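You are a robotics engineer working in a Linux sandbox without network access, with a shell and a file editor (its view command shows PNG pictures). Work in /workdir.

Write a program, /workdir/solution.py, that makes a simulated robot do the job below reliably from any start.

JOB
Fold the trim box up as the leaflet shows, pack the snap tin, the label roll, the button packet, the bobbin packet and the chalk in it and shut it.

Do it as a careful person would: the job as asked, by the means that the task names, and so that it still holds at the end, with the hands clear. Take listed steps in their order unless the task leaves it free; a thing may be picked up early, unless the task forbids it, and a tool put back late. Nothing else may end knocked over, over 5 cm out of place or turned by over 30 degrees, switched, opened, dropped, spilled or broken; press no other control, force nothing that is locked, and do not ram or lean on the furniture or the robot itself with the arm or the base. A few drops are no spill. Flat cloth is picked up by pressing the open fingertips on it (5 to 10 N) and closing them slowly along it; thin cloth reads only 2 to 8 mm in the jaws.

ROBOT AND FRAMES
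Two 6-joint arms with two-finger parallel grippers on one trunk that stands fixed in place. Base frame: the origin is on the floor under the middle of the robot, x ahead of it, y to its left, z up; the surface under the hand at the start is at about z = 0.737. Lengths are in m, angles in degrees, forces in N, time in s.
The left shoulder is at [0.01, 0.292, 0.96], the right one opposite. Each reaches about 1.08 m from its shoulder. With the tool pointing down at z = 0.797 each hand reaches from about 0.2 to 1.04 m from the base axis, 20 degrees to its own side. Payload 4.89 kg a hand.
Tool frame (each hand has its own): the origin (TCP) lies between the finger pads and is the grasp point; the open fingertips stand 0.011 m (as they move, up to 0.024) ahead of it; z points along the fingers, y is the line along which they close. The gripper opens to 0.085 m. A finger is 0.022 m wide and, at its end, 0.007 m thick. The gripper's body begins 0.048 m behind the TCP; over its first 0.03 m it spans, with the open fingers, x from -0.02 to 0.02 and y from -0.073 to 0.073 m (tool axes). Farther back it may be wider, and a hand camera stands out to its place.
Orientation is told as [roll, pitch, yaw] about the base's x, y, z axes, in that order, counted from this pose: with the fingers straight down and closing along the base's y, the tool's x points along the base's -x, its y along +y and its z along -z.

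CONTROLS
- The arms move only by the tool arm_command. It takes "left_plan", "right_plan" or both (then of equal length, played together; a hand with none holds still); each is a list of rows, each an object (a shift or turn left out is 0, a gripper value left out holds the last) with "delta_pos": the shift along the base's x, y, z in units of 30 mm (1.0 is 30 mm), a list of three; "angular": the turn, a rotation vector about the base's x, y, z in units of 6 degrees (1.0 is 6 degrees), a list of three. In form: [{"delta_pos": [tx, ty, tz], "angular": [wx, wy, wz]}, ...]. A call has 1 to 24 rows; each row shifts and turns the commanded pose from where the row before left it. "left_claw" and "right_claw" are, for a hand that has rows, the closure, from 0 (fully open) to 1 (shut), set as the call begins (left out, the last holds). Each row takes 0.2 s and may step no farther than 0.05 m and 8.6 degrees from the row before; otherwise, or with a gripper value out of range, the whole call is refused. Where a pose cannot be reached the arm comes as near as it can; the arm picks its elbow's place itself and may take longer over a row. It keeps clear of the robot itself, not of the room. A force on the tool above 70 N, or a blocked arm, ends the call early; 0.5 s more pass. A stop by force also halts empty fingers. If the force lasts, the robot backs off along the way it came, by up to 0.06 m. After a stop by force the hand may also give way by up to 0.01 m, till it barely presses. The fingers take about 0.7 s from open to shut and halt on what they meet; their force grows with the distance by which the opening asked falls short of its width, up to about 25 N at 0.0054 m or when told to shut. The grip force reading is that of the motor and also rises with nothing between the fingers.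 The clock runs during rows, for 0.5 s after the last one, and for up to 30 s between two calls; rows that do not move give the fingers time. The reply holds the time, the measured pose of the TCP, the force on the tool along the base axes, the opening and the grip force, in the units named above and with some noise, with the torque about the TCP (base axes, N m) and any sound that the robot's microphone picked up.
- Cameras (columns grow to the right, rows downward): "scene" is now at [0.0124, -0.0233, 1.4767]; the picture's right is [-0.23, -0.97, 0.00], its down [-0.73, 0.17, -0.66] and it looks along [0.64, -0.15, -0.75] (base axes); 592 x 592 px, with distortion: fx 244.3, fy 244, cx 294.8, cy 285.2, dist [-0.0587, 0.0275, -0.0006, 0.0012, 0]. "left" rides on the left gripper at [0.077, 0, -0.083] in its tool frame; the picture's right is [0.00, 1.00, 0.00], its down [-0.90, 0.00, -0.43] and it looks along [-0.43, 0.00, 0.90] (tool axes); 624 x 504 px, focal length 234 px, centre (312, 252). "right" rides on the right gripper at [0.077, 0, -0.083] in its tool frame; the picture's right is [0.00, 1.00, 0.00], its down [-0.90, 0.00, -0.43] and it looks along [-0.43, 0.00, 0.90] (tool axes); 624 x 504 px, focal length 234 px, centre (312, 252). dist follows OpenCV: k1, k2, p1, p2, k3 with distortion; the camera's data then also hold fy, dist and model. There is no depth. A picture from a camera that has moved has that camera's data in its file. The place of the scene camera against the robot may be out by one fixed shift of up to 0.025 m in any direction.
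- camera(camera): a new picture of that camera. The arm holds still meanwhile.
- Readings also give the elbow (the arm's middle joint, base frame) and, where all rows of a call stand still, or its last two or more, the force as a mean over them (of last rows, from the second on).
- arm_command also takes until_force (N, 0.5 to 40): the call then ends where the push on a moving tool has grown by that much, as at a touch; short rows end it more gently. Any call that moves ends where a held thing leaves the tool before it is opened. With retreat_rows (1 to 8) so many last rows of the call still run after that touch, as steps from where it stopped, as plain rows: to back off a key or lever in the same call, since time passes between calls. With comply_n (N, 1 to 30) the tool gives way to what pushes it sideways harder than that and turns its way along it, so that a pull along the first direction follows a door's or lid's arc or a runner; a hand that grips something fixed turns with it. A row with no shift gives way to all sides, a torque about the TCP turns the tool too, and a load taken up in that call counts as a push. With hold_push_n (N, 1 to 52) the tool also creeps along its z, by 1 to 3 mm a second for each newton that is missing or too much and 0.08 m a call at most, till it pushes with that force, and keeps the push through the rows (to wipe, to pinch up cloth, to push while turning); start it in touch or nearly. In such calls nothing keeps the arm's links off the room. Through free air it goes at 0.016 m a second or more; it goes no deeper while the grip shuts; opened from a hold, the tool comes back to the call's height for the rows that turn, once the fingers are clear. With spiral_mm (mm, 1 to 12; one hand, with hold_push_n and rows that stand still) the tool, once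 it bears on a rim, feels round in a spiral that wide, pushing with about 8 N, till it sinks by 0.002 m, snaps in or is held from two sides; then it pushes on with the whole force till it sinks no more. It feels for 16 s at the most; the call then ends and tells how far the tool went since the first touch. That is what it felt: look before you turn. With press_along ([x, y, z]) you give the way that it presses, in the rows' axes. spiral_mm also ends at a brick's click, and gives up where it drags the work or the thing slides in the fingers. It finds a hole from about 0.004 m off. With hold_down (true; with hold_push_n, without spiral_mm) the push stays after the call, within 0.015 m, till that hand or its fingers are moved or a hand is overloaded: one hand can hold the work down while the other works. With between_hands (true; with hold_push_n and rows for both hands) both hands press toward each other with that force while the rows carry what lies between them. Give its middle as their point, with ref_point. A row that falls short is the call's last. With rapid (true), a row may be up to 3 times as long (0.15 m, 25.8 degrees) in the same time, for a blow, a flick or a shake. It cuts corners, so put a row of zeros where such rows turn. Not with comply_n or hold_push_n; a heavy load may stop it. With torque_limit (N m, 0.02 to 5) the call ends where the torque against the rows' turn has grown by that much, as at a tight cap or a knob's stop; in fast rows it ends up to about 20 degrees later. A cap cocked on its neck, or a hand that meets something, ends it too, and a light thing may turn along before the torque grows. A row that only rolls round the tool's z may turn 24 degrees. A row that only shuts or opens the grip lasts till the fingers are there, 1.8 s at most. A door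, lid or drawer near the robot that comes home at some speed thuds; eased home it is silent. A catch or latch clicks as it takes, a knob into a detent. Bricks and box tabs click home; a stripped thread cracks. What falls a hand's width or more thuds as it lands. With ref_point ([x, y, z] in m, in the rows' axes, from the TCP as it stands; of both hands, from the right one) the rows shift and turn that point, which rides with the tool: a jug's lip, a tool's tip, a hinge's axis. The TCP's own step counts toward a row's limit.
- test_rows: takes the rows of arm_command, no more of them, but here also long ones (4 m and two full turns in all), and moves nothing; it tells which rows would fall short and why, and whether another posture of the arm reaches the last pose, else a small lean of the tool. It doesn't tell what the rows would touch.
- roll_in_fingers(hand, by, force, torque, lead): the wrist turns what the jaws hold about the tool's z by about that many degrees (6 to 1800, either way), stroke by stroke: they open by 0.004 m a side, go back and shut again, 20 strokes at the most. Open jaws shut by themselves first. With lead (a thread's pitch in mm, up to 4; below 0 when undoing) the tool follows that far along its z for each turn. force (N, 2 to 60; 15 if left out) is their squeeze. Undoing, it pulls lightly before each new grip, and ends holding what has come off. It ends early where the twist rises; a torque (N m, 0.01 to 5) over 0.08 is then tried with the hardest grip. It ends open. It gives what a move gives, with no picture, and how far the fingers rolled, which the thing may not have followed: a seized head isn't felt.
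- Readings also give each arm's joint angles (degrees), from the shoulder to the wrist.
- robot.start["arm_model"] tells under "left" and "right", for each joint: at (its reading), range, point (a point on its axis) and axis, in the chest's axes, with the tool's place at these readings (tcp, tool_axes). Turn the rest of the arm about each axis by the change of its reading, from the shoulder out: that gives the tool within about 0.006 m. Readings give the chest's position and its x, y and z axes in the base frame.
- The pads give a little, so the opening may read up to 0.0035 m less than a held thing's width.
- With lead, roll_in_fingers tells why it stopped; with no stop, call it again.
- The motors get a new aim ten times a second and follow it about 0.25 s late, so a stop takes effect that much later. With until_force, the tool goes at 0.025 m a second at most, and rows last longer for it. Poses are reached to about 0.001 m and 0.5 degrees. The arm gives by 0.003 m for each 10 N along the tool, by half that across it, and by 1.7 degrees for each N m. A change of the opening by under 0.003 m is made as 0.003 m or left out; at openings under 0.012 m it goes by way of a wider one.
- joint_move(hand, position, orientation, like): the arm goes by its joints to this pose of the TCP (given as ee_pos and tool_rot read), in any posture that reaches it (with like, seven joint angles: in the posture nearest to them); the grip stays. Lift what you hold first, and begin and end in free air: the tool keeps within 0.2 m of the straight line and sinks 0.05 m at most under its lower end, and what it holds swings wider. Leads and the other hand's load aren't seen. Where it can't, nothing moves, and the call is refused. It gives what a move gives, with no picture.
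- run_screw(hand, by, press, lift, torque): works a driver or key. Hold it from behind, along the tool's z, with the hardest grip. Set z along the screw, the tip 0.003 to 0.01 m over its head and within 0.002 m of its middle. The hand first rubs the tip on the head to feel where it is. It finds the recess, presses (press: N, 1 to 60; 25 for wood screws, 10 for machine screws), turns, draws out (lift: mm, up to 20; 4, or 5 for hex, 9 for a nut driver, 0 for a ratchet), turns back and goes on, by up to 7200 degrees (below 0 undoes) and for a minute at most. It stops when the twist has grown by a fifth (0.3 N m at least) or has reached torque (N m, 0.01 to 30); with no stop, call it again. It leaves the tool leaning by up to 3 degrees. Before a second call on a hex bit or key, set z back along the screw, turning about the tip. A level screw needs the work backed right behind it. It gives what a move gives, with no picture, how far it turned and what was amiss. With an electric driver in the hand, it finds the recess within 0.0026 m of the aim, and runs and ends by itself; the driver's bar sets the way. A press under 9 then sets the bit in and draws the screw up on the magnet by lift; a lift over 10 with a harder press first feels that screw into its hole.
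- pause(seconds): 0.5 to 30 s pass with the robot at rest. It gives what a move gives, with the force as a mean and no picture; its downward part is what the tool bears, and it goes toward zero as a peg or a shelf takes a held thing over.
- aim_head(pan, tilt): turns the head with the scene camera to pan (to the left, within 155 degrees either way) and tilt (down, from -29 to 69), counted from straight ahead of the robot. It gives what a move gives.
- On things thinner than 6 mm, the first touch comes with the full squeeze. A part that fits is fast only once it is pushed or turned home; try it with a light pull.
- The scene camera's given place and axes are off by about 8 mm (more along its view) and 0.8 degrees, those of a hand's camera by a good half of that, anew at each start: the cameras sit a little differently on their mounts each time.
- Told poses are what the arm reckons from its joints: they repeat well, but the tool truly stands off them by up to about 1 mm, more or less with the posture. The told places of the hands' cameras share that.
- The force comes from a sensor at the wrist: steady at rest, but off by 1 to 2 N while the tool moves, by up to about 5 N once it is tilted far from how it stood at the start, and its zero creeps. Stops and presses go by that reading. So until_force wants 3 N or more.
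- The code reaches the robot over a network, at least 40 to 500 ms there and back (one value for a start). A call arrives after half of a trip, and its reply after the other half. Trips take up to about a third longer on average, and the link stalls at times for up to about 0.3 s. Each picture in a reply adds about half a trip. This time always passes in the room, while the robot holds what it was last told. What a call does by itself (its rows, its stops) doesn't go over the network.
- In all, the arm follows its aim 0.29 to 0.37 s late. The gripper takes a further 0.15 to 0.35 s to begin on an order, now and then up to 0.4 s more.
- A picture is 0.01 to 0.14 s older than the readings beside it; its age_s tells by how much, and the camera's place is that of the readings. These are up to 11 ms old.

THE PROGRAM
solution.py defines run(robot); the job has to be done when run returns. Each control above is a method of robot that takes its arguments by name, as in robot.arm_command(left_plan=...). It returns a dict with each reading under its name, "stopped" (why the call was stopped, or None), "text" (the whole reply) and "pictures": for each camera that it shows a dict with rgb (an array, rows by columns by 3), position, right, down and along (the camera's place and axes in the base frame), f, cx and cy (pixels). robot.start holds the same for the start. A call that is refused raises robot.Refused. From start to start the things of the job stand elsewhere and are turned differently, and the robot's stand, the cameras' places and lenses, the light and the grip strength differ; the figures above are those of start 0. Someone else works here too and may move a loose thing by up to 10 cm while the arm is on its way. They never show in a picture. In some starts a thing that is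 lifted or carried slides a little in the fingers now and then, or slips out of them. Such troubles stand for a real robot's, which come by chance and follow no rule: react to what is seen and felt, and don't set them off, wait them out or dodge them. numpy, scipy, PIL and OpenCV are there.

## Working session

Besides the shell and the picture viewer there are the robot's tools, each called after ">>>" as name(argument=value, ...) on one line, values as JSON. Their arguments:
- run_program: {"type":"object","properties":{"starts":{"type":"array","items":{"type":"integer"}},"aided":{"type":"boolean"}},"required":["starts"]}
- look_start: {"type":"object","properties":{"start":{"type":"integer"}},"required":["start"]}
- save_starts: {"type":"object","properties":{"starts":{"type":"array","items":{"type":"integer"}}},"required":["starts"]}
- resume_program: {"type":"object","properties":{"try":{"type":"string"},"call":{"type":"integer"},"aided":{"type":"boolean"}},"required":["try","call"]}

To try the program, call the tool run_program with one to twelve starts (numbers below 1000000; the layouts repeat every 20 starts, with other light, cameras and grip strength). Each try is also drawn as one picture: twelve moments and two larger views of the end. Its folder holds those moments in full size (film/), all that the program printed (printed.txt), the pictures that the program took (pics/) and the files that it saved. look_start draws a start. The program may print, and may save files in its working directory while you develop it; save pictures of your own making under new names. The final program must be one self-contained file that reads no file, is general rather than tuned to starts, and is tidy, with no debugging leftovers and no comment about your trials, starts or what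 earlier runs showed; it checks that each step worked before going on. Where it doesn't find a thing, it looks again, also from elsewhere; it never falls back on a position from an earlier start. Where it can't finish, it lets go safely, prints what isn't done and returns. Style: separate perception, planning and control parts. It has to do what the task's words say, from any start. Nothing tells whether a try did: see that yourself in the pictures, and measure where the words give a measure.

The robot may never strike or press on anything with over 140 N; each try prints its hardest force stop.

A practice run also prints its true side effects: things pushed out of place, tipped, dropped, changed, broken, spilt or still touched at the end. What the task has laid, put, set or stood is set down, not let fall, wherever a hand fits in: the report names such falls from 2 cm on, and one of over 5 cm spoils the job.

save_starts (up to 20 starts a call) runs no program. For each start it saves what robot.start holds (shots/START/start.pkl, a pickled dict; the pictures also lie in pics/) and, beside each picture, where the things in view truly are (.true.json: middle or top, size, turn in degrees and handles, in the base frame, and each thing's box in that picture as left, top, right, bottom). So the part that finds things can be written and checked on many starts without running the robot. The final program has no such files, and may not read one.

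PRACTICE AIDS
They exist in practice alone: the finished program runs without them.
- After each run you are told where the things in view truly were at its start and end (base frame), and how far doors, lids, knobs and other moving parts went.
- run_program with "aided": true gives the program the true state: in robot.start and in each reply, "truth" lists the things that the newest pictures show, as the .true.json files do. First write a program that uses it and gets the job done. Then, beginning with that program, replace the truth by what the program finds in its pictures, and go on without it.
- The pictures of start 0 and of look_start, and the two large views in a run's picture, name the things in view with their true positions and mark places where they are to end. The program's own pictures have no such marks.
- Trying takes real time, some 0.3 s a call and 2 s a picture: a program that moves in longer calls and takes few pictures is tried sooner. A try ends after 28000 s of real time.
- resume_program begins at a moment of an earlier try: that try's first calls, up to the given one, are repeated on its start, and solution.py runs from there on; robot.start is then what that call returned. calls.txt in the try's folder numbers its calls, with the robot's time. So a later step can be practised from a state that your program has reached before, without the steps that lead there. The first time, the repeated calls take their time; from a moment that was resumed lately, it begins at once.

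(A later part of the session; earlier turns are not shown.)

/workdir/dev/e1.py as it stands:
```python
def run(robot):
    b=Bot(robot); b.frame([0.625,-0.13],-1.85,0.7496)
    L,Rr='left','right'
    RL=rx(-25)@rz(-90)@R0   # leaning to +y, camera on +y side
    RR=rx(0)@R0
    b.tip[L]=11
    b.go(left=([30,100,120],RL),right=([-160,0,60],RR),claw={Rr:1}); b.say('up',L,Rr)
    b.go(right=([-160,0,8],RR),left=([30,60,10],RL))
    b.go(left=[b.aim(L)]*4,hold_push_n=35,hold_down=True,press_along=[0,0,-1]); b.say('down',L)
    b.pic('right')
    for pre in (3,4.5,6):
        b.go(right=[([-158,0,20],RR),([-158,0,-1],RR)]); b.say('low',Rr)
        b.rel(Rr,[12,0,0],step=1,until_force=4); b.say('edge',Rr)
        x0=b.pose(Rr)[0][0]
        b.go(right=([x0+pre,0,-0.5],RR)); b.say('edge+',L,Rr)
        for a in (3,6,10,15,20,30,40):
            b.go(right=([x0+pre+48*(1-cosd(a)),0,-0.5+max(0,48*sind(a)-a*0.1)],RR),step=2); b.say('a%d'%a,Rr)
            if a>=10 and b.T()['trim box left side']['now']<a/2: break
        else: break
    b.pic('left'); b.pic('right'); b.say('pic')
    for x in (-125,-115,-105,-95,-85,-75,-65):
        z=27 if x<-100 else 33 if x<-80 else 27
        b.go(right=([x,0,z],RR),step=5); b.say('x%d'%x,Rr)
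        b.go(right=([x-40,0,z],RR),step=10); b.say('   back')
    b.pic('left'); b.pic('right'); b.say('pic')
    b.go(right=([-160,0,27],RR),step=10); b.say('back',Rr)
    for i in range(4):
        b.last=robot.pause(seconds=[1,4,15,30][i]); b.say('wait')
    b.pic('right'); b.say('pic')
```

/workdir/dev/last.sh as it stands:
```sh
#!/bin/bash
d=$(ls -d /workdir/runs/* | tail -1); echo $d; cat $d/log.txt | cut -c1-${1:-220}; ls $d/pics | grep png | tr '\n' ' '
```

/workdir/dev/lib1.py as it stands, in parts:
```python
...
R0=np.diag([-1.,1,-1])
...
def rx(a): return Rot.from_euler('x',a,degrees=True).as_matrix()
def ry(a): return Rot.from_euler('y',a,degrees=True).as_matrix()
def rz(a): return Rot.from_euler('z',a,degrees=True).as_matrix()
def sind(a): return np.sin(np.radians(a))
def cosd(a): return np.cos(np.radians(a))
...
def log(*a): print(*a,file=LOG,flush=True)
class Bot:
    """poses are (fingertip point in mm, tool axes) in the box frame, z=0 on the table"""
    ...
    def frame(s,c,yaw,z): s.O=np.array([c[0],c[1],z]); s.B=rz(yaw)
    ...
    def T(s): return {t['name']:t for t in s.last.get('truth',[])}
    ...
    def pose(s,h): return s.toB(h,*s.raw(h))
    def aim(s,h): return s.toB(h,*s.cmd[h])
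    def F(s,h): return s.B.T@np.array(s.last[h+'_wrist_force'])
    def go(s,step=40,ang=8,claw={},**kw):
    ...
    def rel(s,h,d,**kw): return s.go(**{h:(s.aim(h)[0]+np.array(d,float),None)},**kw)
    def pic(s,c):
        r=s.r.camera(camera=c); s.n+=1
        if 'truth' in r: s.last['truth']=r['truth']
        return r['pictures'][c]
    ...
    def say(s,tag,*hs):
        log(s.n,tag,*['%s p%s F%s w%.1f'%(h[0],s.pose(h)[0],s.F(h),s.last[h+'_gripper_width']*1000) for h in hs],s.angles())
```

```bash
/workdir/dev/last.sh
```

```text
/workdir/runs/007_start19
1 up l p[ 29.5  99.8 120.5] F[-0.   0.6  0.4] w85.1 r p[-160.2    0.3   60.4] F[0.1 0.2 0.4] w0.0  box[0.  0.  1.4] y-2 t0
3 down l p[30.6 59.6  6.7] F[-6.7  2.8 33.4] w85.6  box[0.  0.  1.4] y-2 t0
5 low r p[-157.3    0.4   -0.2] F[-0.8  0.7  1.9] w0.0  box[0.  0.  1.4] y-2 t0
   STOP 6 stopped in row 4 (right hand): the force on the tool changed by as much as was asked; the commanded pose now lies on the row's line, as far along as the tool got
6 edge r p[-155.1    0.3    0. ] F[ 0.7 -0.1  1.7] w0.0  box[1.  0.  1.4] y-2 t0
7 edge+ l p[30.9 59.4  6.7] F[-4.6  2.5 35.1] w85.6 r p[-153.3    0.1   -0.1] F[-1.3  0.5  2.2] w0.0  box[1.  0.  1.4] y-2 t0
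8 a3 r p[-152.5    0.6    1.6] F[-0.   0.4  0. ] w0.0  box[1.  0.  1.4] y-2 t0
9 a6 r p[-152.3    0.5    3.3] F[0.1 0.1 0. ] w0.0  box[1.  0.  1.4] y-2 t0
10 a10 r p[-152.3   -0.5    6.2] F[ 0.1  0.1 -0.6] w0.0  box[1.  0.  1.4] y-2 t0
11 low r p[-158.8   -0.2    0.1] F[-0.3 -0.2  4. ] w0.0  box[1.  0.  1.4] y-2 t0
   STOP 12 stopped in row 3 (right hand): the force on the tool changed by as much as was asked; the commanded pose now lies on the row's line, as far along as the tool got
12 edge r p[-157.6   -0.3    0. ] F[1.1 0.3 2. ] w0.0  box[1.  0.  1.4] y-2 t0
13 edge+ l p[31.3 59.5  6.7] F[-4.3 -0.5 34.7] w85.6 r p[-155.     0.1   -0.1] F[-1.6 -0.3  2.6] w0.0  box[1.  0.  1.4] y-2 t0
14 a3 r p[-154.2    0.3    0.4] F[ 0.1  0.2 -0.2] w0.0  box[1.  0.  1.4] y-2 t0
15 a6 r p[-153.8    0.1    2.1] F[-0.2  0.3 -0.5] w0.0  box[1.  0.  1.4] y-2 t0
16 a10 r p[-153.3   -0.     5.4] F[ 0.2  0.2 -0.7] w0.0  box[1.  0.  1.4] y-2 t0
17 low r p[-159.7    0.2    0.1] F[-3.5 -0.8  6.7] w0.0  box[1.  0.  1.4] y-2 t0
   STOP 18 stopped in row 4 (right hand): the force on the tool changed by as much as was asked; the commanded pose now lies on the row's line, as far along as the tool got
18 edge r p[-157.4    0.4   -0.1] F[ 2.1 -0.   4.1] w0.0  box[1.  0.  1.4] y-2 t0
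19 edge+ l p[31.6 59.7  6.7] F[-2.8 -0.6 34.7] w85.6 r p[-153.7    0.     0.1] F[-5.7  0.3  9.1] w0.0  box[1.  0.  1.4] y-2 t0
20 a3 r p[-152.7   -0.     0. ] F[-2.5  0.   3.7] w0.0  box[1.  0.  1.4] y-2 t0
21 a6 r p[-152.5    0.1    1.4] F[-0.3  0.4 -0.3] w0.0  box[1.  0.  1.4] y-2 t0
22 a10 r p[-151.2   -0.1    4.6] F[-0.3  0.4 -0.3] w0.0  box[1.  0.  1.4] y-2 t0
24 pic  box[1.  0.  1.4] y-2 t0
25 x-125 r p[-125.9    0.    24.4] F[-0.3 -0.  -0.5] w0.0  box[1.  0.  1.4] y-2 t0
26    back  box[1.  0.  1.4] y-2 t0
27 x-115 r p[-116.1   -0.7   24.9] F[-0.3  0.7  0. ] w0.0  box[1.  0.  1.4] y-2 t0
28    back  box[1.  0.  1.4] y-2 t0
29 x-105 r p[-105.8   -1.1   25. ] F[-0.3  0.5 -0.3] w0.0  box[1.  0.  1.4] y-2 t0
30    back  box[1.  0.  1.4] y-2 t0
31 x-95 r p[-96.3  -0.8  29.9] F[-0.7  0.3  0.2] w0.0  box[1.  0.  1.4] y-2 t0
32    back  box[1.  0.  1.4] y-2 t0
33 x-85 r p[-86.4  -1.   31.2] F[0.1 0.2 0.3] w0.0  box[2.  0.1 1.4] y-2 t0
34    back  box[2.  0.1 1.4] y-2 t0
35 x-75 r p[-76.8  -1.   25. ] F[-0.3  0.7 -0.1] w0.0  box[2.  0.1 1.4] y-2 t0
36    back  box[2.  0.1 1.4] y-2 t0
37 x-65 r p[-66.7  -1.3  25.4] F[-0.2  0.5  0. ] w0.0  box[2.  0.1 1.4] y-2 t0
38    back  box[2.  0.1 1.4] y-2 t0
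40 pic  box[2.  0.1 1.4] y-2 t0
41 back r p[-161.8   -1.4   24.8] F[ 0.4  0.3 -0.4] w0.0  box[2.  0.1 1.4] y-2 t0
41 wait  box[2.  0.1 1.4] y-2 t0
41 wait  box[2.  0.1 1.4] y-2 t0
41 wait  box[2.  0.1 1.4] y-2 t0
41 wait  box[2.  0.1 1.4] y-2 t0
42 pic  box[2.  0.1 1.4] y-2 t0
000_left.png 000_right.png 000_scene.png 005_right.png 027_left.png 028_right.png 048_left.png 049_right.png 058_right.png 
```

```bash
cd /workdir && python3 - <<'EOF'
s=open('dev/e1.py').read()
s=s.replace("([-158,0,-1],RR)","([-156,0,-0.2],RR)")
s=s.replace("""        b.rel(Rr,[12,0,0],step=1,until_force=4); b.say('edge',Rr)
        x0=b.pose(Rr)[0][0]
""","        x0=-149.5\n")
s=s.replace("([x0+pre,0,-0.5],RR))","([x0+pre,0,0],RR),step=3)").replace("(3,4.5,6)","(3.5,5.5,7.5)")
open('dev/e1.py','w').write(s)
EOF
cat dev/lib1.py dev/e1.py > solution.py
```

```text
(no output)
```

>>> run_program(starts=[19], aided=true)

```text
start 19: the program ran to its end; ended at 115 s after 48 calls; force stops 0; side effects: kit box is still touched; picture: runs/008_start19/film.png
truly, at the start (base frame, m): trim box middle [0.625, -0.13, 0.751], turned -2.0 degrees; snap tin middle [0.608, -0.37, 0.759], turned 141.0 degrees; trim box inside top [0.625, -0.128, 0.753], turned -2.0 degrees; label roll middle [0.634, 0.273, 0.76], turned 129.0 degrees; button packet middle [0.475, -0.363, 0.76], turned -119.0 degrees; bobbin packet middle [0.776, -0.394, 0.76], turned 1.0 degrees; chalk middle [0.928, 0.217, 0.758], turned -156.0 degrees; trim box left lid wing middle [0.527, 0.093, 0.751], turned to 0.0 degrees (shut 90.0, open 0.0); trim box lid middle [0.632, 0.086, 0.751], turned to 0.0 degrees (shut 90.0, open 0.0); trim box lid flap middle [0.635, 0.187, 0.751], turned to 0.0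 degrees (shut 90.0, open 0.0); trim box left back ear middle [0.513, -0.016, 0.751], turned to 0.0 degrees (shut 90.0, open 0.0); trim box back wall middle [0.629, -0.019, 0.751], turned to -0.0 degrees (shut 90.0, open 0.0); trim box right lid wing middle [0.738, 0.086, 0.751], turned to 0.0 degrees (shut 90.0, open 0.0); trim box left front ear middle [0.506, -0.239, 0.751], turned to -0.0 degrees (shut 90.0, open 0.0); trim box inner wall middle [0.62, -0.295, 0.751], turned to 0.0 degrees (shut 90.0, open 0.0); trim box wall top middle [0.621, -0.268, 0.751], turned to -0.0 degrees (shut 90.0, open 0.0)
truly, at the end (base frame, m): trim box middle [0.631, -0.13, 0.751], turned -1.0 degrees; snap tin middle [0.608, -0.37, 0.759], turned 141.0 degrees; trim box inside top [0.631, -0.128, 0.753], turned -1.0 degrees; label roll middle [0.634, 0.273, 0.76], turned 129.0 degrees; button packet middle [0.475, -0.363, 0.76], turned -119.0 degrees; bobbin packet middle [0.776, -0.394, 0.76], turned 1.0 degrees; chalk middle [0.928, 0.217, 0.758], turned -156.0 degrees; trim box back wall middle [0.633, -0.019, 0.751], turned to 0.0 degrees (shut 90.0, open 0.0); trim box left side middle [0.515, -0.128, 0.751], turned to 0.0 degrees (shut 90.0, open 0.0); trim box right back ear middle [0.749, -0.023, 0.751], turned to 0.0 degrees (shut 90.0, open 0.0); trim box right side middle [0.746, -0.133, 0.751], turned to 0.0 degrees (shut 90.0, open 0.0); trim box left back ear middle [0.518, -0.017, 0.751], turned to 0.0 degrees (shut 90.0, open 0.0); trim box left front ear middle [0.513, -0.24, 0.751], turned to -0.0 degrees (shut 90.0, open 0.0); trim box lid middle [0.636, 0.086, 0.751], turned to -0.0 degrees (shut 90.0, open 0.0); trim box right lid wing middle [0.741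, 0.087, 0.751], turned to -0.0 degrees (shut 90.0, open 0.0); trim box front wall middle [0.628, -0.241, 0.751], turned to 0.0 degrees (shut 90.0, open 0.0)
truly, parts that move: trim box left lid wing turns from 90 (shut) to 0 (open) degrees: 0 at the start, 0 to 0 on the way, 0 at the end; trim box lid turns from 90 (shut) to 0 (open) degrees: 0 at the start, 0 to 0 on the way, -0 at the end; trim box lid flap turns from 90 (shut) to 0 (open) degrees: 0 at the start, 0 to 0 on the way, 0 at the end; trim box left back ear turns from 90 (shut) to 0 (open) degrees: 0 at the start, 0 to 0 on the way, 0 at the end; trim box back wall turns from 90 (shut) to 0 (open) degrees: -0 at the start, -0 to -0 on the way, 0 at the end; trim box right lid wing turns from 90 (shut) to 0 (open) degrees: 0 at the start, 0 to 0 on the way, -0 at the end; trim box left front ear turns from 90 (shut) to 0 (open) degrees: -0 at the start, -0 to -0 on the way, -0 at the end; trim box inner wall turns from 90 (shut) to 0 (open) degrees: 0 at the start, 0 to 0 on the way, 0 at the end
```

```bash
/workdir/dev/last.sh
```

```text
/workdir/runs/008_start19
1 up l p[ 30.   99.5 120.3] F[0.1 0.6 0.7] w85.1 r p[-159.8    0.5   60.4] F[-0.1 -0.   0.1] w0.0  box[0.  0.  1.4] y-2 t0
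3 down l p[30.8 60.   6.7] F[-6.7  2.4 33.3] w85.6  box[0.  0.  1.4] y-2 t0
5 low r p[-155.7    0.1   -0.1] F[0.2 0.7 0. ] w0.0  box[1.  0.  1.4] y-2 t0
6 edge+ l p[31.7 59.8  6.5] F[-3.2  2.2 34.5] w85.6 r p[-148.9   -0.6    0.4] F[-9.7 -0.3  2.3] w0.0  box[1.  0.  1.4] y-2 t0
7 a3 r p[-148.6   -0.7    0.5] F[-8.5 -1.7 -0.5] w0.0  box[2.  0.1 1.4] y-2 t0
8 a6 r p[-148.1   -0.6    2.6] F[-8.2 -1.8 -1. ] w0.0  ls=2.3 box[2.  0.1 1.4] y-2 t0
9 a10 r p[-147.7   -0.7    5.4] F[-7.8 -1.9 -1.7] w0.0  ls=5.7 box[2.  0.1 1.4] y-2 t0
10 a15 r p[-143.5    0.1   11.2] F[-0.2 -0.  -0.2] w0.0  box[2.  0.1 1.4] y-2 t0
11 low r p[-155.4    0.     0. ] F[-0.   0.1  0.1] w0.0  box[2.  0.1 1.4] y-2 t0
12 edge+ l p[32.9 59.9  6.6] F[-1.2  1.9 33.9] w85.6 r p[-147.6   -0.7    0.1] F[-10.9   0.2   2.5] w0.0  box[3.  0.1 1.4] y-2 t0
13 a3 r p[-147.3   -0.8    0.1] F[-11.   -2.    0.1] w0.0  box[3.  0.1 1.4] y-1 t0
14 a6 r p[-147.    -0.9    2. ] F[-11.2  -2.1  -0.9] w0.0  ls=2.1 box[3.  0.1 1.4] y-1 t0
15 a10 r p[-146.1   -0.8    5.6] F[-10.9  -1.7  -1.6] w0.0  ls=6.2 box[4.  0.1 1.4] y-1 t0
16 a15 r p[-145.2   -0.9    8.9] F[-11.1  -1.6  -2.2] w0.0  ls=10.3 box[4.  0.1 1.4] y-1 t0
17 a20 r p[-140.1   -0.2   14. ] F[ 0.2  0.2 -0.3] w0.0  box[4.  0.1 1.4] y-1 t0
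18 low r p[-155.3    0.     0.1] F[-0.1  0.2 -0.3] w0.0  box[4.  0.1 1.4] y-1 t0
19 edge+ l p[33.4 60.1  6.5] F[ 1.2  1.5 33. ] w86.1 r p[-146.    -0.5    0.1] F[-12.1   1.    2.5] w0.0  box[4.  0.1 1.4] y-1 t0
20 a3 r p[-145.6   -0.6    0.2] F[-11.6   0.7   0.1] w0.0  box[5.  0.2 1.4] y-1 t0
21 a6 r p[-145.2   -0.7    1.7] F[-12.   -1.8  -0.7] w0.0  ls=2.1 box[5.  0.2 1.4] y-1 t0
22 a10 r p[-144.7   -0.7    4.9] F[-12.4  -2.   -1.3] w0.0  ls=5.8 box[5.  0.2 1.4] y-1 t0
23 a15 r p[-143.7   -0.8    8.9] F[-11.1  -1.2  -2.6] w0.0  ls=10.6 box[6.  0.2 1.4] y-1 t0
24 a20 r p[-137.6   -0.2   13.7] F[-0.6  0.1 -0.4] w0.0  box[6.  0.2 1.4] y-1 t0
26 pic  box[6.  0.2 1.4] y-1 t0
27 x-125 r p[-124.    -0.1   26.7] F[-0.1  0.6 -0.3] w0.0  box[6.  0.2 1.4] y-1 t0
28    back  box[6.  0.2 1.4] y-1 t0
29 x-115 r p[-114.    -0.7   26.8] F[-0.4  0.2 -0.3] w0.0  box[6.  0.2 1.4] y-1 t0
30    back  box[6.  0.2 1.4] y-1 t0
31 x-105 r p[-104.2   -1.    27. ] F[-0.4  0.6 -0.2] w0.0  box[6.  0.2 1.4] y-1 t0
32    back  box[6.  0.2 1.4] y-1 t0
33 x-95 r p[-94.6  -1.1  32.4] F[-0.4  0.3 -0.1] w0.0  box[6.  0.2 1.4] y-1 t0
34    back  box[6.  0.2 1.4] y-1 t0
35 x-85 r p[-84.5  -0.8  32.5] F[-0.2  0.2 -0.1] w0.0  box[6.  0.2 1.4] y-1 t0
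36    back  box[6.  0.2 1.4] y-1 t0
37 x-75 r p[-75.3  -1.1  27.4] F[-0.3  0.5  0.2] w0.0  box[6.  0.2 1.4] y-1 t0
38    back  box[6.  0.2 1.4] y-1 t0
39 x-65 r p[-65.   -1.3  27. ] F[-0.5  0.4 -0.1] w0.0  box[6.  0.2 1.4] y-1 t0
40    back  box[6.  0.2 1.4] y-1 t0
42 pic  box[6.  0.2 1.4] y-1 t0
43 back r p[-160.5   -1.5   27.4] F[-0.   0.4  0.1] w0.0  box[6.  0.2 1.4] y-1 t0
43 wait  box[6.  0.2 1.4] y-1 t0
43 wait  box[6.  0.2 1.4] y-1 t0
43 wait  box[6.  0.2 1.4] y-1 t0
43 wait  box[6.  0.2 1.4] y-1 t0
44 pic  box[6.  0.2 1.4] y-1 t0
000_left.png 000_right.png 000_scene.png 005_right.png 030_left.png 031_right.png 051_left.png 052_right.png 061_right.png 
```

```bash
cd /workdir && cat > dev/e1.py <<'EOF'
def run(robot):
    b=Bot(robot); b.frame([0.625,-0.13],-1.85,0.7496)
    L,Rr='left','right'
    RL=rx(-25)@rz(-90)@R0   # leaning to +y, camera on +y side
    RR=rx(0)@R0
    b.tip[L]=11
    def tq(tag):
        p=b.pose(Rr)[0]; F=-b.F(Rr); bx=(b.B.T@(np.array(b.T()['trim box']['centre'])-b.O))[0]*1000
        b.say(tag+' tq=%.0f'%(F[0]*(p[2]-1.5)-F[2]*(p[0]+11-bx+91.5)),Rr)
    b.go(left=([40,100,120],RL),right=([-160,0,60],RR),claw={Rr:1}); b.say('up',L,Rr)
    b.go(right=([-160,0,8],RR),left=([40,10,10],RL))
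    b.go(left=[b.aim(L)]*4,hold_push_n=40,hold_down=True,press_along=[0,0,-1]); b.say('down',L)
    b.pic('right')
    b.go(right=[([-154,0,0],RR)]); b.say('low',Rr)
    for i in range(9):
        p,R=b.aim(Rr)
        b.go(right=(p+[0,0,4 if i else 0],R),step=2,hold_push_n=18,hold_down=True,press_along=b.B[:,0].tolist()); tq('lift')
    b.pic('left'); b.pic('right'); b.say('pic')
    b.rel(Rr,[-30,0,0],step=5); b.say('back',Rr)
    for x in (-130,-120,-110,-100,-90,-80,-70):
        z=20 if x<-125 else 30 if x<-100 else 36 if x<-75 else 27
        b.go(right=([max(x-45,-160),0,z],RR),step=10)
        b.go(right=([x,0,z],RR),step=5); tq('x%d'%x)
        b.go(right=([x-40,0,z],RR),step=10); b.say('   back')
    b.pic('left'); b.pic('right'); b.say('pic')
    b.go(right=([-160,0,27],RR),step=10); b.say('back',Rr)
    for i in range(4):
        b.last=robot.pause(seconds=[1,4,15,30][i]); b.say('wait')
    b.pic('right'); b.say('pic')
EOF
cat dev/lib1.py dev/e1.py > solution.py
```

```text
(no output)
```

>>> run_program(starts=[19], aided=true)

```text
start 19: the program ran to its end; ended at 111 s after 46 calls; force stops 0; side effects: kit box is still touched; picture: runs/009_start19/film.png
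truly, at the start (base frame, m): trim box middle [0.625, -0.13, 0.751], turned -2.0 degrees; snap tin middle [0.608, -0.37, 0.759], turned 141.0 degrees; trim box inside top [0.625, -0.128, 0.753], turned -2.0 degrees; label roll middle [0.634, 0.273, 0.76], turned 129.0 degrees; button packet middle [0.475, -0.363, 0.76], turned -119.0 degrees; bobbin packet middle [0.776, -0.394, 0.76], turned 1.0 degrees; chalk middle [0.928, 0.217, 0.758], turned -156.0 degrees; trim box left lid wing middle [0.527, 0.093, 0.751], turned to 0.0 degrees (shut 90.0, open 0.0); trim box lid middle [0.632, 0.086, 0.751], turned to 0.0 degrees (shut 90.0, open 0.0); trim box lid flap middle [0.635, 0.187, 0.751], turned to 0.0 degrees (shut 90.0, open 0.0); trim box left back ear middle [0.513, -0.016, 0.751], turned to 0.0 degrees (shut 90.0, open 0.0); trim box back wall middle [0.629, -0.019, 0.751], turned to -0.0 degrees (shut 90.0, open 0.0); trim box right lid wing middle [0.738, 0.086, 0.751], turned to 0.0 degrees (shut 90.0, open 0.0); trim box left front ear middle [0.506, -0.239, 0.751], turned to -0.0 degrees (shut 90.0, open 0.0); trim box inner wall middle [0.62, -0.295, 0.751], turned to 0.0 degrees (shut 90.0, open 0.0); trim box wall top middle [0.621, -0.268, 0.751], turned to -0.0 degrees (shut 90.0, open 0.0)
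truly, at the end (base frame, m): trim box middle [0.631, -0.13, 0.751], turned -2.0 degrees; snap tin middle [0.608, -0.37, 0.759], turned 141.0 degrees; trim box inside top [0.631, -0.129, 0.753], turned -2.0 degrees; button packet middle [0.475, -0.363, 0.76], turned -119.0 degrees; bobbin packet middle [0.776, -0.394, 0.76], turned 1.0 degrees; trim box left side middle [0.515, -0.127, 0.751], turned to 0.0 degrees (shut 90.0, open 0.0); trim box right side middle [0.746, -0.134, 0.751], turned to 0.0 degrees (shut 90.0, open 0.0); trim box back wall middle [0.634, -0.02, 0.751], turned to 0.0 degrees (shut 90.0, open 0.0); trim box right back ear middle [0.75, -0.024, 0.751], turned to 0.0 degrees (shut 90.0, open 0.0); trim box left front ear middle [0.512, -0.239, 0.751], turned to -0.0 degrees (shut 90.0, open 0.0); trim box left back ear middle [0.519, -0.017, 0.751], turned to 0.0 degrees (shut 90.0, open 0.0); trim box front wall middle [0.627, -0.241, 0.751], turned to 0.0 degrees (shut 90.0, open 0.0); trim box right front ear middle [0.742, -0.247, 0.751], turned to 0.0 degrees (shut 90.0, open 0.0); trim box wall top middle [0.626, -0.269, 0.751], turned to -0.0 degrees (shut 90.0, open 0.0); trim box inner wall middle [0.625, -0.295, 0.751], turned to -0.0 degrees (shut 90.0, open 0.0); trim box lid middle [0.638, 0.086, 0.751], turned to -0.0 degrees (shut 90.0, open 0.0)
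truly, parts that move: trim box left lid wing turns from 90 (shut) to 0 (open) degrees: 0 at the start, 0 to 0 on the way, 0 at the end; trim box lid turns from 90 (shut) to 0 (open) degrees: 0 at the start, 0 to 0 on the way, -0 at the end; trim box lid flap turns from 90 (shut) to 0 (open) degrees: 0 at the start, 0 to 0 on the way, 0 at the end; trim box left back ear turns from 90 (shut) to 0 (open) degrees: 0 at the start, 0 to 0 on the way, 0 at the end; trim box back wall turns from 90 (shut) to 0 (open) degrees: -0 at the start, -0 to -0 on the way, 0 at the end; trim box right lid wing turns from 90 (shut) to 0 (open) degrees: 0 at the start, 0 to 0 on the way, 0 at the end; trim box left front ear turns from 90 (shut) to 0 (open) degrees: -0 at the start, -0 to -0 on the way, -0 at the end; trim box inner wall turns from 90 (shut) to 0 (open) degrees: 0 at the start, 0 to 0 on the way, -0 at the end
```

```bash
/workdir/dev/last.sh
```

```text
/workdir/runs/009_start19
1 up l p[ 39.8  99.8 120.2] F[0.1 0.6 0.8] w85.1 r p[-159.9    0.5   60.4] F[-0.1 -0.   0.1] w0.0  box[0.  0.  1.4] y-2 t0
3 down l p[40.7  9.5  6.7] F[-7.   3.8 36.9] w86.1  box[0.  0.  1.4] y-2 t0
5 low r p[-153.8    0.2    0.3] F[-0.   0.2  0.3] w0.0  box[0.  0.  1.4] y-2 t0
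6 lift tq=-74 r p[-150.    -0.1    0.2] F[-5.4 -0.4  1.4] w0.0  box[0.  0.  1.4] y-2 t0
7 lift tq=52 r p[-148.3   -0.3    2.2] F[-12.2   0.1  -0.9] w0.0  ls=1.9 box[2.  0.1 1.4] y-2 t0
8 lift tq=134 r p[-145.9   -0.2    6.7] F[-12.    1.   -1.5] w0.0  ls=7 box[4.  0.1 1.4] y-2 t0
9 lift tq=208 r p[-143.9   -0.3   10.9] F[-11.7   1.   -2.1] w0.0  ls=11.9 box[5.  0.2 1.4] y-2 t0
10 lift tq=13 r p[-126.     0.1   16.6] F[-0.1  0.4 -0.4] w0.0  box[5.  0.2 1.4] y-2 t0
11 lift tq=13 r p[-114.    -0.1   20.5] F[-0.5  0.2 -0.2] w0.0  box[5.  0.2 1.4] y-2 t0
12 lift tq=9 r p[-101.7   -0.4   24.9] F[-0.3  0.4 -0.5] w0.0  box[5.  0.2 1.4] y-2 t0
13 lift tq=10 r p[-89.    0.3  28.8] F[-0.5  0.2 -0.4] w0.0  box[5.  0.2 1.4] y-2 t0
14 lift tq=6 r p[-77.2  -0.2  32.5] F[-0.3  0.4 -0.2] w0.0  box[5.  0.2 1.4] y-2 t0
16 pic  box[5.  0.2 1.4] y-2 t0
17 back r p[-99.    0.4  32.6] F[ 0.5 -0.1 -0.3] w0.0  box[5.  0.2 1.4] y-2 t0
19 x-130 tq=14 r p[-122.2    0.4   19.8] F[-0.6  0.2 -0.1] w0.0  box[5.  0.2 1.4] y-2 t0
20    back  box[5.  0.2 1.4] y-2 t0
22 x-120 tq=10 r p[-112.    -0.6   29.7] F[-0.1  0.1 -0.5] w0.0  box[5.  0.2 1.4] y-2 t0
23    back  box[5.  0.2 1.4] y-2 t0
25 x-110 tq=17 r p[-102.    -1.4   30.3] F[-0.5  0.5 -0.5] w0.0  box[5.  0.2 1.4] y-2 t0
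26    back  box[5.  0.2 1.4] y-2 t0
28 x-100 tq=9 r p[-91.9  -1.1  35.8] F[-0.3  0.1 -0.3] w0.0  box[5.  0.2 1.4] y-2 t0
29    back  box[5.  0.2 1.4] y-2 t0
31 x-90 tq=11 r p[-81.4  -1.7  35.8] F[-0.3  0.3  0. ] w0.0  box[5.  0.2 1.4] y-2 t0
32    back  box[5.  0.2 1.4] y-2 t0
34 x-80 tq=-5 r p[-71.8  -2.4  36.3] F[ 0.   0.  -0.2] w0.0  box[5.  0.2 1.4] y-2 t0
35    back  box[5.  0.2 1.4] y-2 t0
37 x-70 tq=10 r p[-61.3  -2.6  26.6] F[-0.4  0.5  0. ] w0.0  box[5.  0.2 1.4] y-2 t0
38    back  box[5.  0.2 1.4] y-2 t0
40 pic  box[5.  0.2 1.4] y-2 t0
41 back r p[-152.2   -3.2   26.8] F[ 0.2  0.3 -0.2] w0.0  box[5.  0.2 1.4] y-2 t0
41 wait  box[6.  0.2 1.4] y-2 t0
41 wait  box[6.  0.2 1.4] y-2 t0
41 wait  box[6.  0.2 1.4] y-2 t0
41 wait  box[6.  0.2 1.4] y-2 t0
42 pic  box[6.  0.2 1.4] y-2 t0
000_left.png 000_right.png 000_scene.png 005_right.png 018_left.png 019_right.png 048_left.png 049_right.png 059_right.png 
```

```bash
cd /workdir && cat > dev/e1.py <<'EOF'
def run(robot):
    b=Bot(robot); b.frame([0.625,-0.13],-1.85,0.7496)
    L,Rr='left','right'
    RL=rx(-25)@rz(-90)@R0   # leaning to +y, camera on +y side
    RR=ry(-3.5)@rz(90)@R0
    b.tip[L]=11; b.tip[Rr]=11
    def side(): return b.T()['trim box left side']['now']
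    def bx(): return (b.B.T@(np.array(b.T()['trim box']['centre'])-b.O))[0]*1000
    off=42.5*np.array([cosd(3.5),0,sind(3.5)])
    def tq(tag):
        p=b.pose(Rr)[0]-off; F=-b.F(Rr); a=side()
        b.say(tag+' tq=%.0f N=%.1f c=%s'%(F[0]*(p[2]-1.5)-F[2]*(p[0]-bx()+91.5),F[0]*cosd(a)-F[2]*sind(a),p)+' F%s FL%s'%(F,b.F(L)))
    b.go(left=([60,100,120],RL),right=(off+[-160,0,60],RR)); b.say('up',L,Rr)
    b.go(right=(off+[-150,0,8],RR),left=([70,60,10],RL))
    b.rel(Rr,[0,0,-14],step=1,until_force=3); b.say('touch',Rr)
    z0=(b.pose(Rr)[0]-off)[2]; log(z0)
    b.go(left=([65,60,-10],RL),step=5); b.say('down',L)
    b.pic('right')
    for pre in (4,7,10):
        b.go(right=[(off+[-150,0,20],RR),(off+[-146,0,z0],RR)]); tq('low')
        x0=-139.5+bx()
        for a in (0,5,10,15,20,25,30,35,40,45):
            r=48-pre; t=min(a,20)*0.12
            b.go(right=(off+[x0+48-r*cosd(a)+t*sind(a),0,z0+r*sind(a)+t*cosd(a)],RR),step=3); tq('a%d'%a)
            if a>=10 and side()<a/3: break
        else: break
    b.pic('right'); b.say('pic')
    b.rel(Rr,[-25,0,0],step=5); b.say('back',Rr)
    for i in range(4):
        b.last=robot.pause(seconds=[1,4,15,30][i]); b.say('wait')
EOF
cat dev/lib1.py dev/e1.py > solution.py
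```

```text
(no output)
```

>>> run_program(starts=[19], aided=true)

```text
start 19: the program ran to its end; ended at 92 s after 34 calls; force stops 0; side effects: kit box is still touched; kit box right side is still touched; picture: runs/010_start19/film.png
truly, at the start (base frame, m): trim box middle [0.625, -0.13, 0.751], turned -2.0 degrees; snap tin middle [0.608, -0.37, 0.759], turned 141.0 degrees; trim box inside top [0.625, -0.128, 0.753], turned -2.0 degrees; label roll middle [0.634, 0.273, 0.76], turned 129.0 degrees; button packet middle [0.475, -0.363, 0.76], turned -119.0 degrees; bobbin packet middle [0.776, -0.394, 0.76], turned 1.0 degrees; chalk middle [0.928, 0.217, 0.758], turned -156.0 degrees; trim box left lid wing middle [0.527, 0.093, 0.751], turned to 0.0 degrees (shut 90.0, open 0.0); trim box lid middle [0.632, 0.086, 0.751], turned to 0.0 degrees (shut 90.0, open 0.0); trim box lid flap middle [0.635, 0.187, 0.751], turned to 0.0 degrees (shut 90.0, open 0.0); trim box left back ear middle [0.513, -0.016, 0.751], turned to 0.0 degrees (shut 90.0, open 0.0); trim box back wall middle [0.629, -0.019, 0.751], turned to -0.0 degrees (shut 90.0, open 0.0); trim box right lid wing middle [0.738, 0.086, 0.751], turned to 0.0 degrees (shut 90.0, open 0.0); trim box left front ear middle [0.506, -0.239, 0.751], turned to -0.0 degrees (shut 90.0, open 0.0); trim box inner wall middle [0.62, -0.295, 0.751], turned to 0.0 degrees (shut 90.0, open 0.0); trim box wall top middle [0.621, -0.268, 0.751], turned to -0.0 degrees (shut 90.0, open 0.0)
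truly, at the end (base frame, m): trim box middle [0.63, -0.129, 0.751], turned -1.0 degrees; snap tin middle [0.608, -0.37, 0.759], turned 141.0 degrees; trim box inside top [0.63, -0.128, 0.753], turned -1.0 degrees; label roll middle [0.634, 0.273, 0.76], turned 129.0 degrees; button packet middle [0.475, -0.363, 0.76], turned -119.0 degrees; bobbin packet middle [0.776, -0.394, 0.76], turned 1.0 degrees; chalk middle [0.928, 0.217, 0.758], turned -156.0 degrees; trim box left side middle [0.516, -0.127, 0.758], turned to 16.9 degrees (shut 90.0, open 0.0); trim box right back ear middle [0.748, -0.022, 0.751], turned to 0.1 degrees (shut 90.0, open 0.0); trim box back wall middle [0.632, -0.019, 0.751], turned to 0.0 degrees (shut 90.0, open 0.0); trim box right side middle [0.746, -0.132, 0.751], turned to -0.0 degrees (shut 90.0, open 0.0); trim box left back ear middle [0.518, -0.017, 0.758], turned to 0.0 degrees (shut 90.0, open 0.0); trim box left front ear middle [0.514, -0.24, 0.758], turned to -0.0 degrees (shut 90.0, open 0.0); trim box front wall middle [0.628, -0.24, 0.751], turned to 0.0 degrees (shut 90.0, open 0.0); trim box right lid wing middle [0.74, 0.088, 0.751], turned to 0.0 degrees (shut 90.0, open 0.0); trim box lid middle [0.635, 0.087, 0.751], turned to -0.0 degrees (shut 90.0, open 0.0)
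truly, parts that move: trim box left lid wing turns from 90 (shut) to 0 (open) degrees: 0 at the start, 0 to 0 on the way, 0 at the end; trim box lid turns from 90 (shut) to 0 (open) degrees: 0 at the start, 0 to 0 on the way, -0 at the end; trim box lid flap turns from 90 (shut) to 0 (open) degrees: 0 at the start, 0 to 0 on the way, 0 at the end; trim box left back ear turns from 90 (shut) to 0 (open) degrees: 0 at the start, 0 to 0 on the way, 0 at the end; trim box back wall turns from 90 (shut) to 0 (open) degrees: -0 at the start, -0 to -0 on the way, 0 at the end; trim box right lid wing turns from 90 (shut) to 0 (open) degrees: 0 at the start, 0 to 0 on the way, 0 at the end; trim box left front ear turns from 90 (shut) to 0 (open) degrees: -0 at the start, -0 to -0 on the way, -0 at the end; trim box inner wall turns from 90 (shut) to 0 (open) degrees: 0 at the start, 0 to 0 on the way, 0 at the end
```

```bash
/workdir/dev/last.sh
```

```text
/workdir/runs/010_start19
1 up l p[ 60.  100.4 120.2] F[0.1 0.8 0.7] w85.1 r p[-118.2    0.3   62.6] F[-0.1 -0.1  0.1] w85.1  box[0.  0.  1.4] y-2 t0
   STOP 3 stopped in row 11 (right hand): the force on the tool changed by as much as was asked; the commanded pose now lies on the row's line, as far along as the tool got
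3 touch r p[-107.7   -0.2    2.6] F[0.1 0.3 0.5] w85.1  box[0.  0.  1.4] y-2 t0
0.023677087014226217
4 down l p[68.6 60.1  6.4] F[ 2.3  0.6 31.9] w86.1  box[0.  0.  1.4] y-2 t0
6 low tq=6 N=-0.2 c=[-147.    -0.2    0.3] F[-0.2 -0.3  0.1] FL[ 0.9  0.8 32.6]  box[0.  0.  1.4] y-2 t0
7 a0 tq=-17 N=5.8 c=[-138.9    0.5    0.2] F[ 5.8  0.6 -0.2] FL[ 1.7  0.5 31.6]  box[0.  0.  1.4] y-2 t0
8 a5 tq=74 N=5.6 c=[-138.4    0.3    3.8] F[ 5.7 -0.   1.3] FL[ 1.9  0.4 31.8]  ls=4.1 box[0.  0.  1.4] y-2 t0
9 a10 tq=142 N=4.7 c=[-137.7    0.1    7.5] F[ 5.1 -0.2  2.4] FL[ 2.   0.6 31.5]  ls=8.4 box[0.  0.  1.4] y-2 t0
10 a15 tq=19 N=0.1 c=[-134.9   -0.    13.2] F[ 0.1 -0.4  0.4] FL[ 1.7  0.5 31.9]  box[0.  0.  1.4] y-2 t0
11 low tq=-16 N=-0.4 c=[-147.4    0.5    0.3] F[-0.4  0.2 -0.3] FL[ 1.4  0.4 32.1]  box[0.  0.  1.4] y-2 t0
12 a0 tq=-60 N=11.3 c=[-138.     0.1   -0.1] F[11.3  0.2 -0.9] FL[ 2.4  0.5 31.5]  box[0.  0.  1.4] y-2 t0
13 a5 tq=50 N=10.9 c=[-137.6   -0.1    2.6] F[10.9  2.5  0.8] FL[ 2.4  0.7 31.1]  ls=3.5 box[1.  0.  1.4] y-2 t0
14 a10 tq=125 N=10.5 c=[-136.8   -0.1    7. ] F[10.8  2.4  1.4] FL[ 2.6  0.6 31.1]  ls=8.6 box[1.  0.  1.4] y-2 t0
15 a15 tq=194 N=9.4 c=[-135.9   -0.2   10.3] F[10.1  2.2  2.3] FL[ 2.8  0.7 31.1]  ls=12.5 box[1.  0.  1.4] y-2 t0
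16 a20 tq=233 N=10.2 c=[-134.3   -0.    14.5] F[11.3  2.1  1.9] FL[ 2.9  0.9 30.8]  ls=17.6 box[2.  0.1 1.4] y-2 t0
17 a25 tq=15 N=0.2 c=[-128.6    0.9   20.1] F[0.2 0.  0.3] FL[ 2.4  0.7 31.5]  ls=2.8 box[2.  0.1 1.4] y-2 t0
18 low tq=-11 N=-0.3 c=[-147.1    0.4    0.6] F[-0.3 -0.3 -0.2] FL[ 1.9  0.9 31.4]  ls=2.8 box[2.  0.1 1.4] y-2 t0
19 a0 tq=-110 N=15.8 c=[-135.1   -0.2   -0.7] F[15.7  2.5 -1.6] FL[ 4.   0.2 30.3]  ls=1.8 box[4.  0.1 1.4] y-1 t0
20 a5 tq=18 N=13.9 c=[-134.1   -0.4    3.1] F[13.9  2.7 -0.1] FL[ 4.3  0.  30. ]  ls=5.7 box[4.  0.1 1.4] y-1 t0
21 a10 tq=83 N=13.8 c=[-133.5   -0.3    6.4] F[14.1  2.8  0.3] FL[ 4.6  0.3 29.6]  ls=10.1 box[4.  0.1 1.4] y-1 t0
22 a15 tq=163 N=13.6 c=[-132.2   -0.3   10.3] F[14.3  2.4  0.8] FL[ 4.8  0.6 29.7]  ls=14.9 box[5.  0.2 1.4] y-1 t0
23 a20 tq=225 N=13.8 c=[-130.9   -0.5   13.6] F[14.9  2.8  1. ] FL[ 5.4  0.3 29.2]  ls=19 box[5.  0.2 1.4] y-1 t0
24 a25 tq=211 N=13.1 c=[-129.6   -0.3   16.6] F[14.2  2.5 -0.1] FL[ 5.9  0.3 28.9]  ls=22.9 box[6.  0.2 1.4] y-1 t0
25 a30 tq=206 N=11.3 c=[-127.4   -0.2   20.4] F[12.5  1.7 -0.7] FL[ 6.2  0.6 28.9]  ls=27.9 box[6.  0.2 1.4] y-1 t0
26 a35 tq=216 N=13.1 c=[-125.5   -0.2   23.7] F[14.   2.4 -2.4] FL[ 6.6  0.4 28.8]  ls=32.3 box[6.  0.2 1.4] y-1 t0
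27 a40 tq=215 N=12.9 c=[-122.6   -0.1   27.2] F[13.5  2.1 -3.6] FL[ 6.8  0.6 28.9]  ls=37.9 box[6.  0.2 1.4] y-1 t0
28 a45 tq=195 N=14.3 c=[-120.8    0.1   29.5] F[14.1  2.3 -5.7] FL[ 7.   0.8 28.7]  ls=41.7 box[6.  0.2 1.4] y-1 t0
29 pic  ls=41.7 box[6.  0.2 1.4] y-1 t0
30 back r p[-98.1   1.   32.1] F[ 0.  -0.3  0. ] w85.1  ls=16.9 box[6.  0.2 1.4] y-1 t0
30 wait  ls=16.9 box[6.  0.2 1.4] y-1 t0
30 wait  ls=16.9 box[6.  0.2 1.4] y-1 t0
30 wait  ls=16.9 box[5.  1.2 1.4] y-1 t0
30 wait  ls=16.9 box[5.  1.2 1.4] y-1 t0
000_left.png 000_right.png 000_scene.png 006_right.png 035_right.png 
```

```bash
cd /workdir && cat > dev/e2.py <<'EOF'
def run(robot):
    b=Bot(robot); b.frame([0.630,-0.1293],-1.1,0.7496)
    L,Rr='left','right'
    RR=rx(15)@rz(90)@R0
    b.tip[L]=11; b.tip[Rr]=24
    def side(): return b.T()['trim box left side']['now']
    def tq(tag):
        F=-b.F(Rr); a=side()
        b.say(tag+' T=%.1f'%(F[0]*sind(a)+F[2]*cosd(a)),Rr)
    b.go(right=[([-110,0,70],None),([-160,-20,70],RR)]); b.go(right=([-160,-20,30],RR),claw={Rr:1})
    b.go(right=([-155,-20,5],RR)); b.pic('right')
    def P(a,r=36,o=8.5): return [-91.5-r*cosd(a)-o*sind(a)+(0 if a<90 else o*(sind(a)-1)),-20,1.5+r*sind(a)]
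    for p in ([-143,-20,5],[-138,-20,10],[-130,-20,20],[-120,-20,28]):
        b.go(right=(p,RR),step=4); tq('p')
    for a in (90,105,115,125,135):
        b.go(right=[(P(k),RR) for k in range(75,a+1,5)],step=6); tq('a%d'%a)
        b.go(right=[(P(k),RR) for k in range(a,74,-5)]+[([-130,-20,36],RR)],step=6); b.say('   back')
        if side()>96: break
    b.pic('right'); b.pic('left'); b.pic('scene'); b.say('pic')
EOF
cat dev/lib1.py dev/e2.py > solution.py
```

```text
(no output)
```

>>> resume_program(try="runs/010_start19", call=30, aided=true)

```text
start 19: the program ran to its end; ended at 81 s after 21 calls; force stops 0; side effects: kit box is still touched; kit box right side is still touched; picture: runs/011_start19/film.png
truly, at the start (base frame, m): trim box middle [0.625, -0.13, 0.751], turned -2.0 degrees; snap tin middle [0.608, -0.37, 0.759], turned 141.0 degrees; trim box inside top [0.625, -0.128, 0.753], turned -2.0 degrees; label roll middle [0.634, 0.273, 0.76], turned 129.0 degrees; button packet middle [0.475, -0.363, 0.76], turned -119.0 degrees; bobbin packet middle [0.776, -0.394, 0.76], turned 1.0 degrees; chalk middle [0.928, 0.217, 0.758], turned -156.0 degrees; trim box left lid wing middle [0.527, 0.093, 0.751], turned to 0.0 degrees (shut 90.0, open 0.0); trim box lid middle [0.632, 0.086, 0.751], turned to 0.0 degrees (shut 90.0, open 0.0); trim box lid flap middle [0.635, 0.187, 0.751], turned to 0.0 degrees (shut 90.0, open 0.0); trim box left back ear middle [0.513, -0.016, 0.751], turned to 0.0 degrees (shut 90.0, open 0.0); trim box back wall middle [0.629, -0.019, 0.751], turned to -0.0 degrees (shut 90.0, open 0.0); trim box right lid wing middle [0.738, 0.086, 0.751], turned to 0.0 degrees (shut 90.0, open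 0.0); trim box left front ear middle [0.506, -0.239, 0.751], turned to -0.0 degrees (shut 90.0, open 0.0); trim box inner wall middle [0.62, -0.295, 0.751], turned to 0.0 degrees (shut 90.0, open 0.0); trim box wall top middle [0.621, -0.268, 0.751], turned to -0.0 degrees (shut 90.0, open 0.0)
truly, at the end (base frame, m): trim box middle [0.633, -0.13, 0.751], turned 0.0 degrees; snap tin middle [0.608, -0.37, 0.759], turned 141.0 degrees; trim box inside top [0.633, -0.128, 0.753], turned 0.0 degrees; label roll middle [0.634, 0.273, 0.76], turned 129.0 degrees; button packet middle [0.475, -0.363, 0.76], turned -119.0 degrees; bobbin packet middle [0.776, -0.394, 0.76], turned 1.0 degrees; trim box left side middle [0.533, -0.129, 0.774], turned to 68.3 degrees (shut 90.0, open 0.0); trim box right back ear middle [0.749, -0.02, 0.751], turned to 0.1 degrees (shut 90.0, open 0.0); trim box back wall middle [0.634, -0.019, 0.751], turned to 0.0 degrees (shut 90.0, open 0.0); trim box right side middle [0.749, -0.13, 0.751], turned to -0.0 degrees (shut 90.0, open 0.0); trim box left front ear middle [0.532, -0.242, 0.773], turned to -0.0 degrees (shut 90.0, open 0.0); trim box left back ear middle [0.533, -0.019, 0.773], turned to 0.0 degrees (shut 90.0, open 0.0); trim box right lid wing middle [0.74, 0.089, 0.751], turned to 0.0 degrees (shut 90.0, open 0.0); trim box lid middle [0.634, 0.086, 0.751], turned to -0.0 degrees (shut 90.0, open 0.0); trim box front wall middle [0.633, -0.241, 0.751], turned to 0.0 degrees (shut 90.0, open 0.0); trim box right front ear middle [0.748, -0.243, 0.751], turned to 0.0 degrees (shut 90.0, open 0.0)
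truly, parts that move: trim box left lid wing turns from 90 (shut) to 0 (open) degrees: 0 at the start, 0 to 0 on the way, 0 at the end; trim box lid turns from 90 (shut) to 0 (open) degrees: 0 at the start, 0 to 0 on the way, -0 at the end; trim box lid flap turns from 90 (shut) to 0 (open) degrees: 0 at the start, 0 to 0 on the way, 0 at the end; trim box left back ear turns from 90 (shut) to 0 (open) degrees: 0 at the start, 0 to 0 on the way, 0 at the end; trim box back wall turns from 90 (shut) to 0 (open) degrees: -0 at the start, -0 to -0 on the way, 0 at the end; trim box right lid wing turns from 90 (shut) to 0 (open) degrees: 0 at the start, 0 to 0 on the way, 0 at the end; trim box left front ear turns from 90 (shut) to 0 (open) degrees: -0 at the start, -0 to -0 on the way, -0 at the end; trim box inner wall turns from 90 (shut) to 0 (open) degrees: 0 at the start, 0 to 0 on the way, 0 at the end
```

```bash
/workdir/dev/last.sh
```

```text
/workdir/runs/011_start19
5 p T=0.1 r p[-149.1  -21.1    4.1] F[-18.3  -4.1   5.2] w0.0  ls=16.2 box[ 1.  -0.7  1.4] y-1 t0
6 p T=2.4 r p[-144.8  -22.1    9.7] F[-21.5  -6.9   6.7] w0.0  ls=23.4 box[ 3.  -0.6  1.4] y-1 t0
7 p T=4.6 r p[-137.   -21.8   21.6] F[-21.4  -5.9  11.9] w0.0  ls=40 box[4.  0.4 1.4] y0 t0
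8 p T=4.5 r p[-121.9  -20.3   27.7] F[-7.2 -1.2  4.5] w0.0  ls=63.8 box[5.  0.4 1.4] y0 t0
9 a90 T=4.4 r p[-101.3  -20.6   36.2] F[-4.4  1.4 -0.7] w0.0  ls=89.5 box[4.  0.4 1.4] y0 t0
10    back  ls=44.4 box[ 4.  -0.6  1.4] y0 t0
11 a105 T=5.5 r p[-89.2 -19.9  45.2] F[-3.3  2.6 22.9] w0.0  ls=95.6 box[ 4.  -0.6  1.4] y0 t0
12    back  ls=49 box[ 4.  -0.6  1.4] y0 t0
13 a115 T=5.2 r p[-81.5 -19.5  43.9] F[ 1.   2.8 22.4] w0.0  ls=106.1 box[ 4.  -0.6  1.4] y0 t0
14    back  ls=50.6 box[ 4.  -0.6  1.4] y0 t0
15 a125 T=4.8 r p[-74.3 -19.8  40.4] F[ 5.9  2.6 21.4] w0.0  ls=117.8 box[ 4.  -0.6  1.4] y0 t0
16    back  ls=55.9 box[ 4.  -0.6  1.4] y0 t0
17 a135 T=4.6 r p[-74.2 -20.1  28.1] F[-2.5  0.5  4.2] w0.0  ls=130.4 box[ 3.  -0.6  1.4] y0 t0
18    back  ls=68.3 box[ 3.  -0.6  1.4] y0 t0
21 pic  ls=68.3 box[ 3.  -0.6  1.4] y0 t0
042_right.png 063_right.png 064_left.png 065_scene.png 
```

```bash
cd /workdir && tail -3 runs/011_start19/calls.txt && cat > dev/e2.py <<'EOF'
def run(robot):
    b=Bot(robot); b.frame([0.633,-0.130],0,0.7496)
    L,Rr='left','right'
    RR=rx(15)@rz(90)@R0
    b.tip[L]=11; b.tip[Rr]=24
    def side(): return b.T()['trim box left side']['now']
    def tq(tag):
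        F=-b.F(Rr); a=side()
        b.say(tag+' T=%.1f'%(F[0]*sind(a)+F[2]*cosd(a)),Rr)
    b.pic('right')
    def P(a,r=40): return [-91.5-r*cosd(a)-1.5*sind(a)-7,-20,1.5+r*sind(a)-1.5*cosd(a)+2.8]
    for a,w in ((130,0),(130,0),(130,10),(130,30),(150,0),(165,0),(178,0),(186,0),(186,10)):
        b.go(right=[(P(k),RR) for k in list(range(60,a,10))+[a]],step=8); tq('a%d'%a)
        if w: b.last=robot.pause(seconds=w); tq('waited')
        b.go(right=[(P(k),RR) for k in range(a-a%10,89,-10)],step=8); tq('   at90')
        b.go(right=[(P(k),RR) for k in range(80,49,-10)],step=8); b.say('   back')
    b.last=robot.pause(seconds=30); tq('waited')
    b.pic('right'); b.pic('left'); b.say('pic')
    # look at the right gripper with the left camera
    b.go(left=[([65,60,60],None),([65,200,200],None)],right=[([-130,-20,80],None),([-60,-60,200],None)])
    b.frame([0.55,-0.1],0,0.95)
    RL=rx(-90+25.4)@rz(-90)@R0
    b.tip[L]=0; b.tip[Rr]=0
    cam=np.array([0,190,-20.])
    b.go(left=(cam-RL@np.array([77,0,-83.]),RL),right=([0,0,-90],R0))
    for yaw,c in ((0,1),(90,1),(90,0.6),(90,0)):
        b.go(right=[([0,0,-90],rz(yaw)@R0)]*5,claw={Rr:c}); b.pic('left'); log(b.last['right_ee_pos'],b.last['right_tool_rot'],b.last['right_gripper_width'])
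EOF
cat dev/lib1.py dev/e2.py > solution.py
```

```text
49 80.9 s camera
50 81.1 s camera
51 81.2 s camera
```

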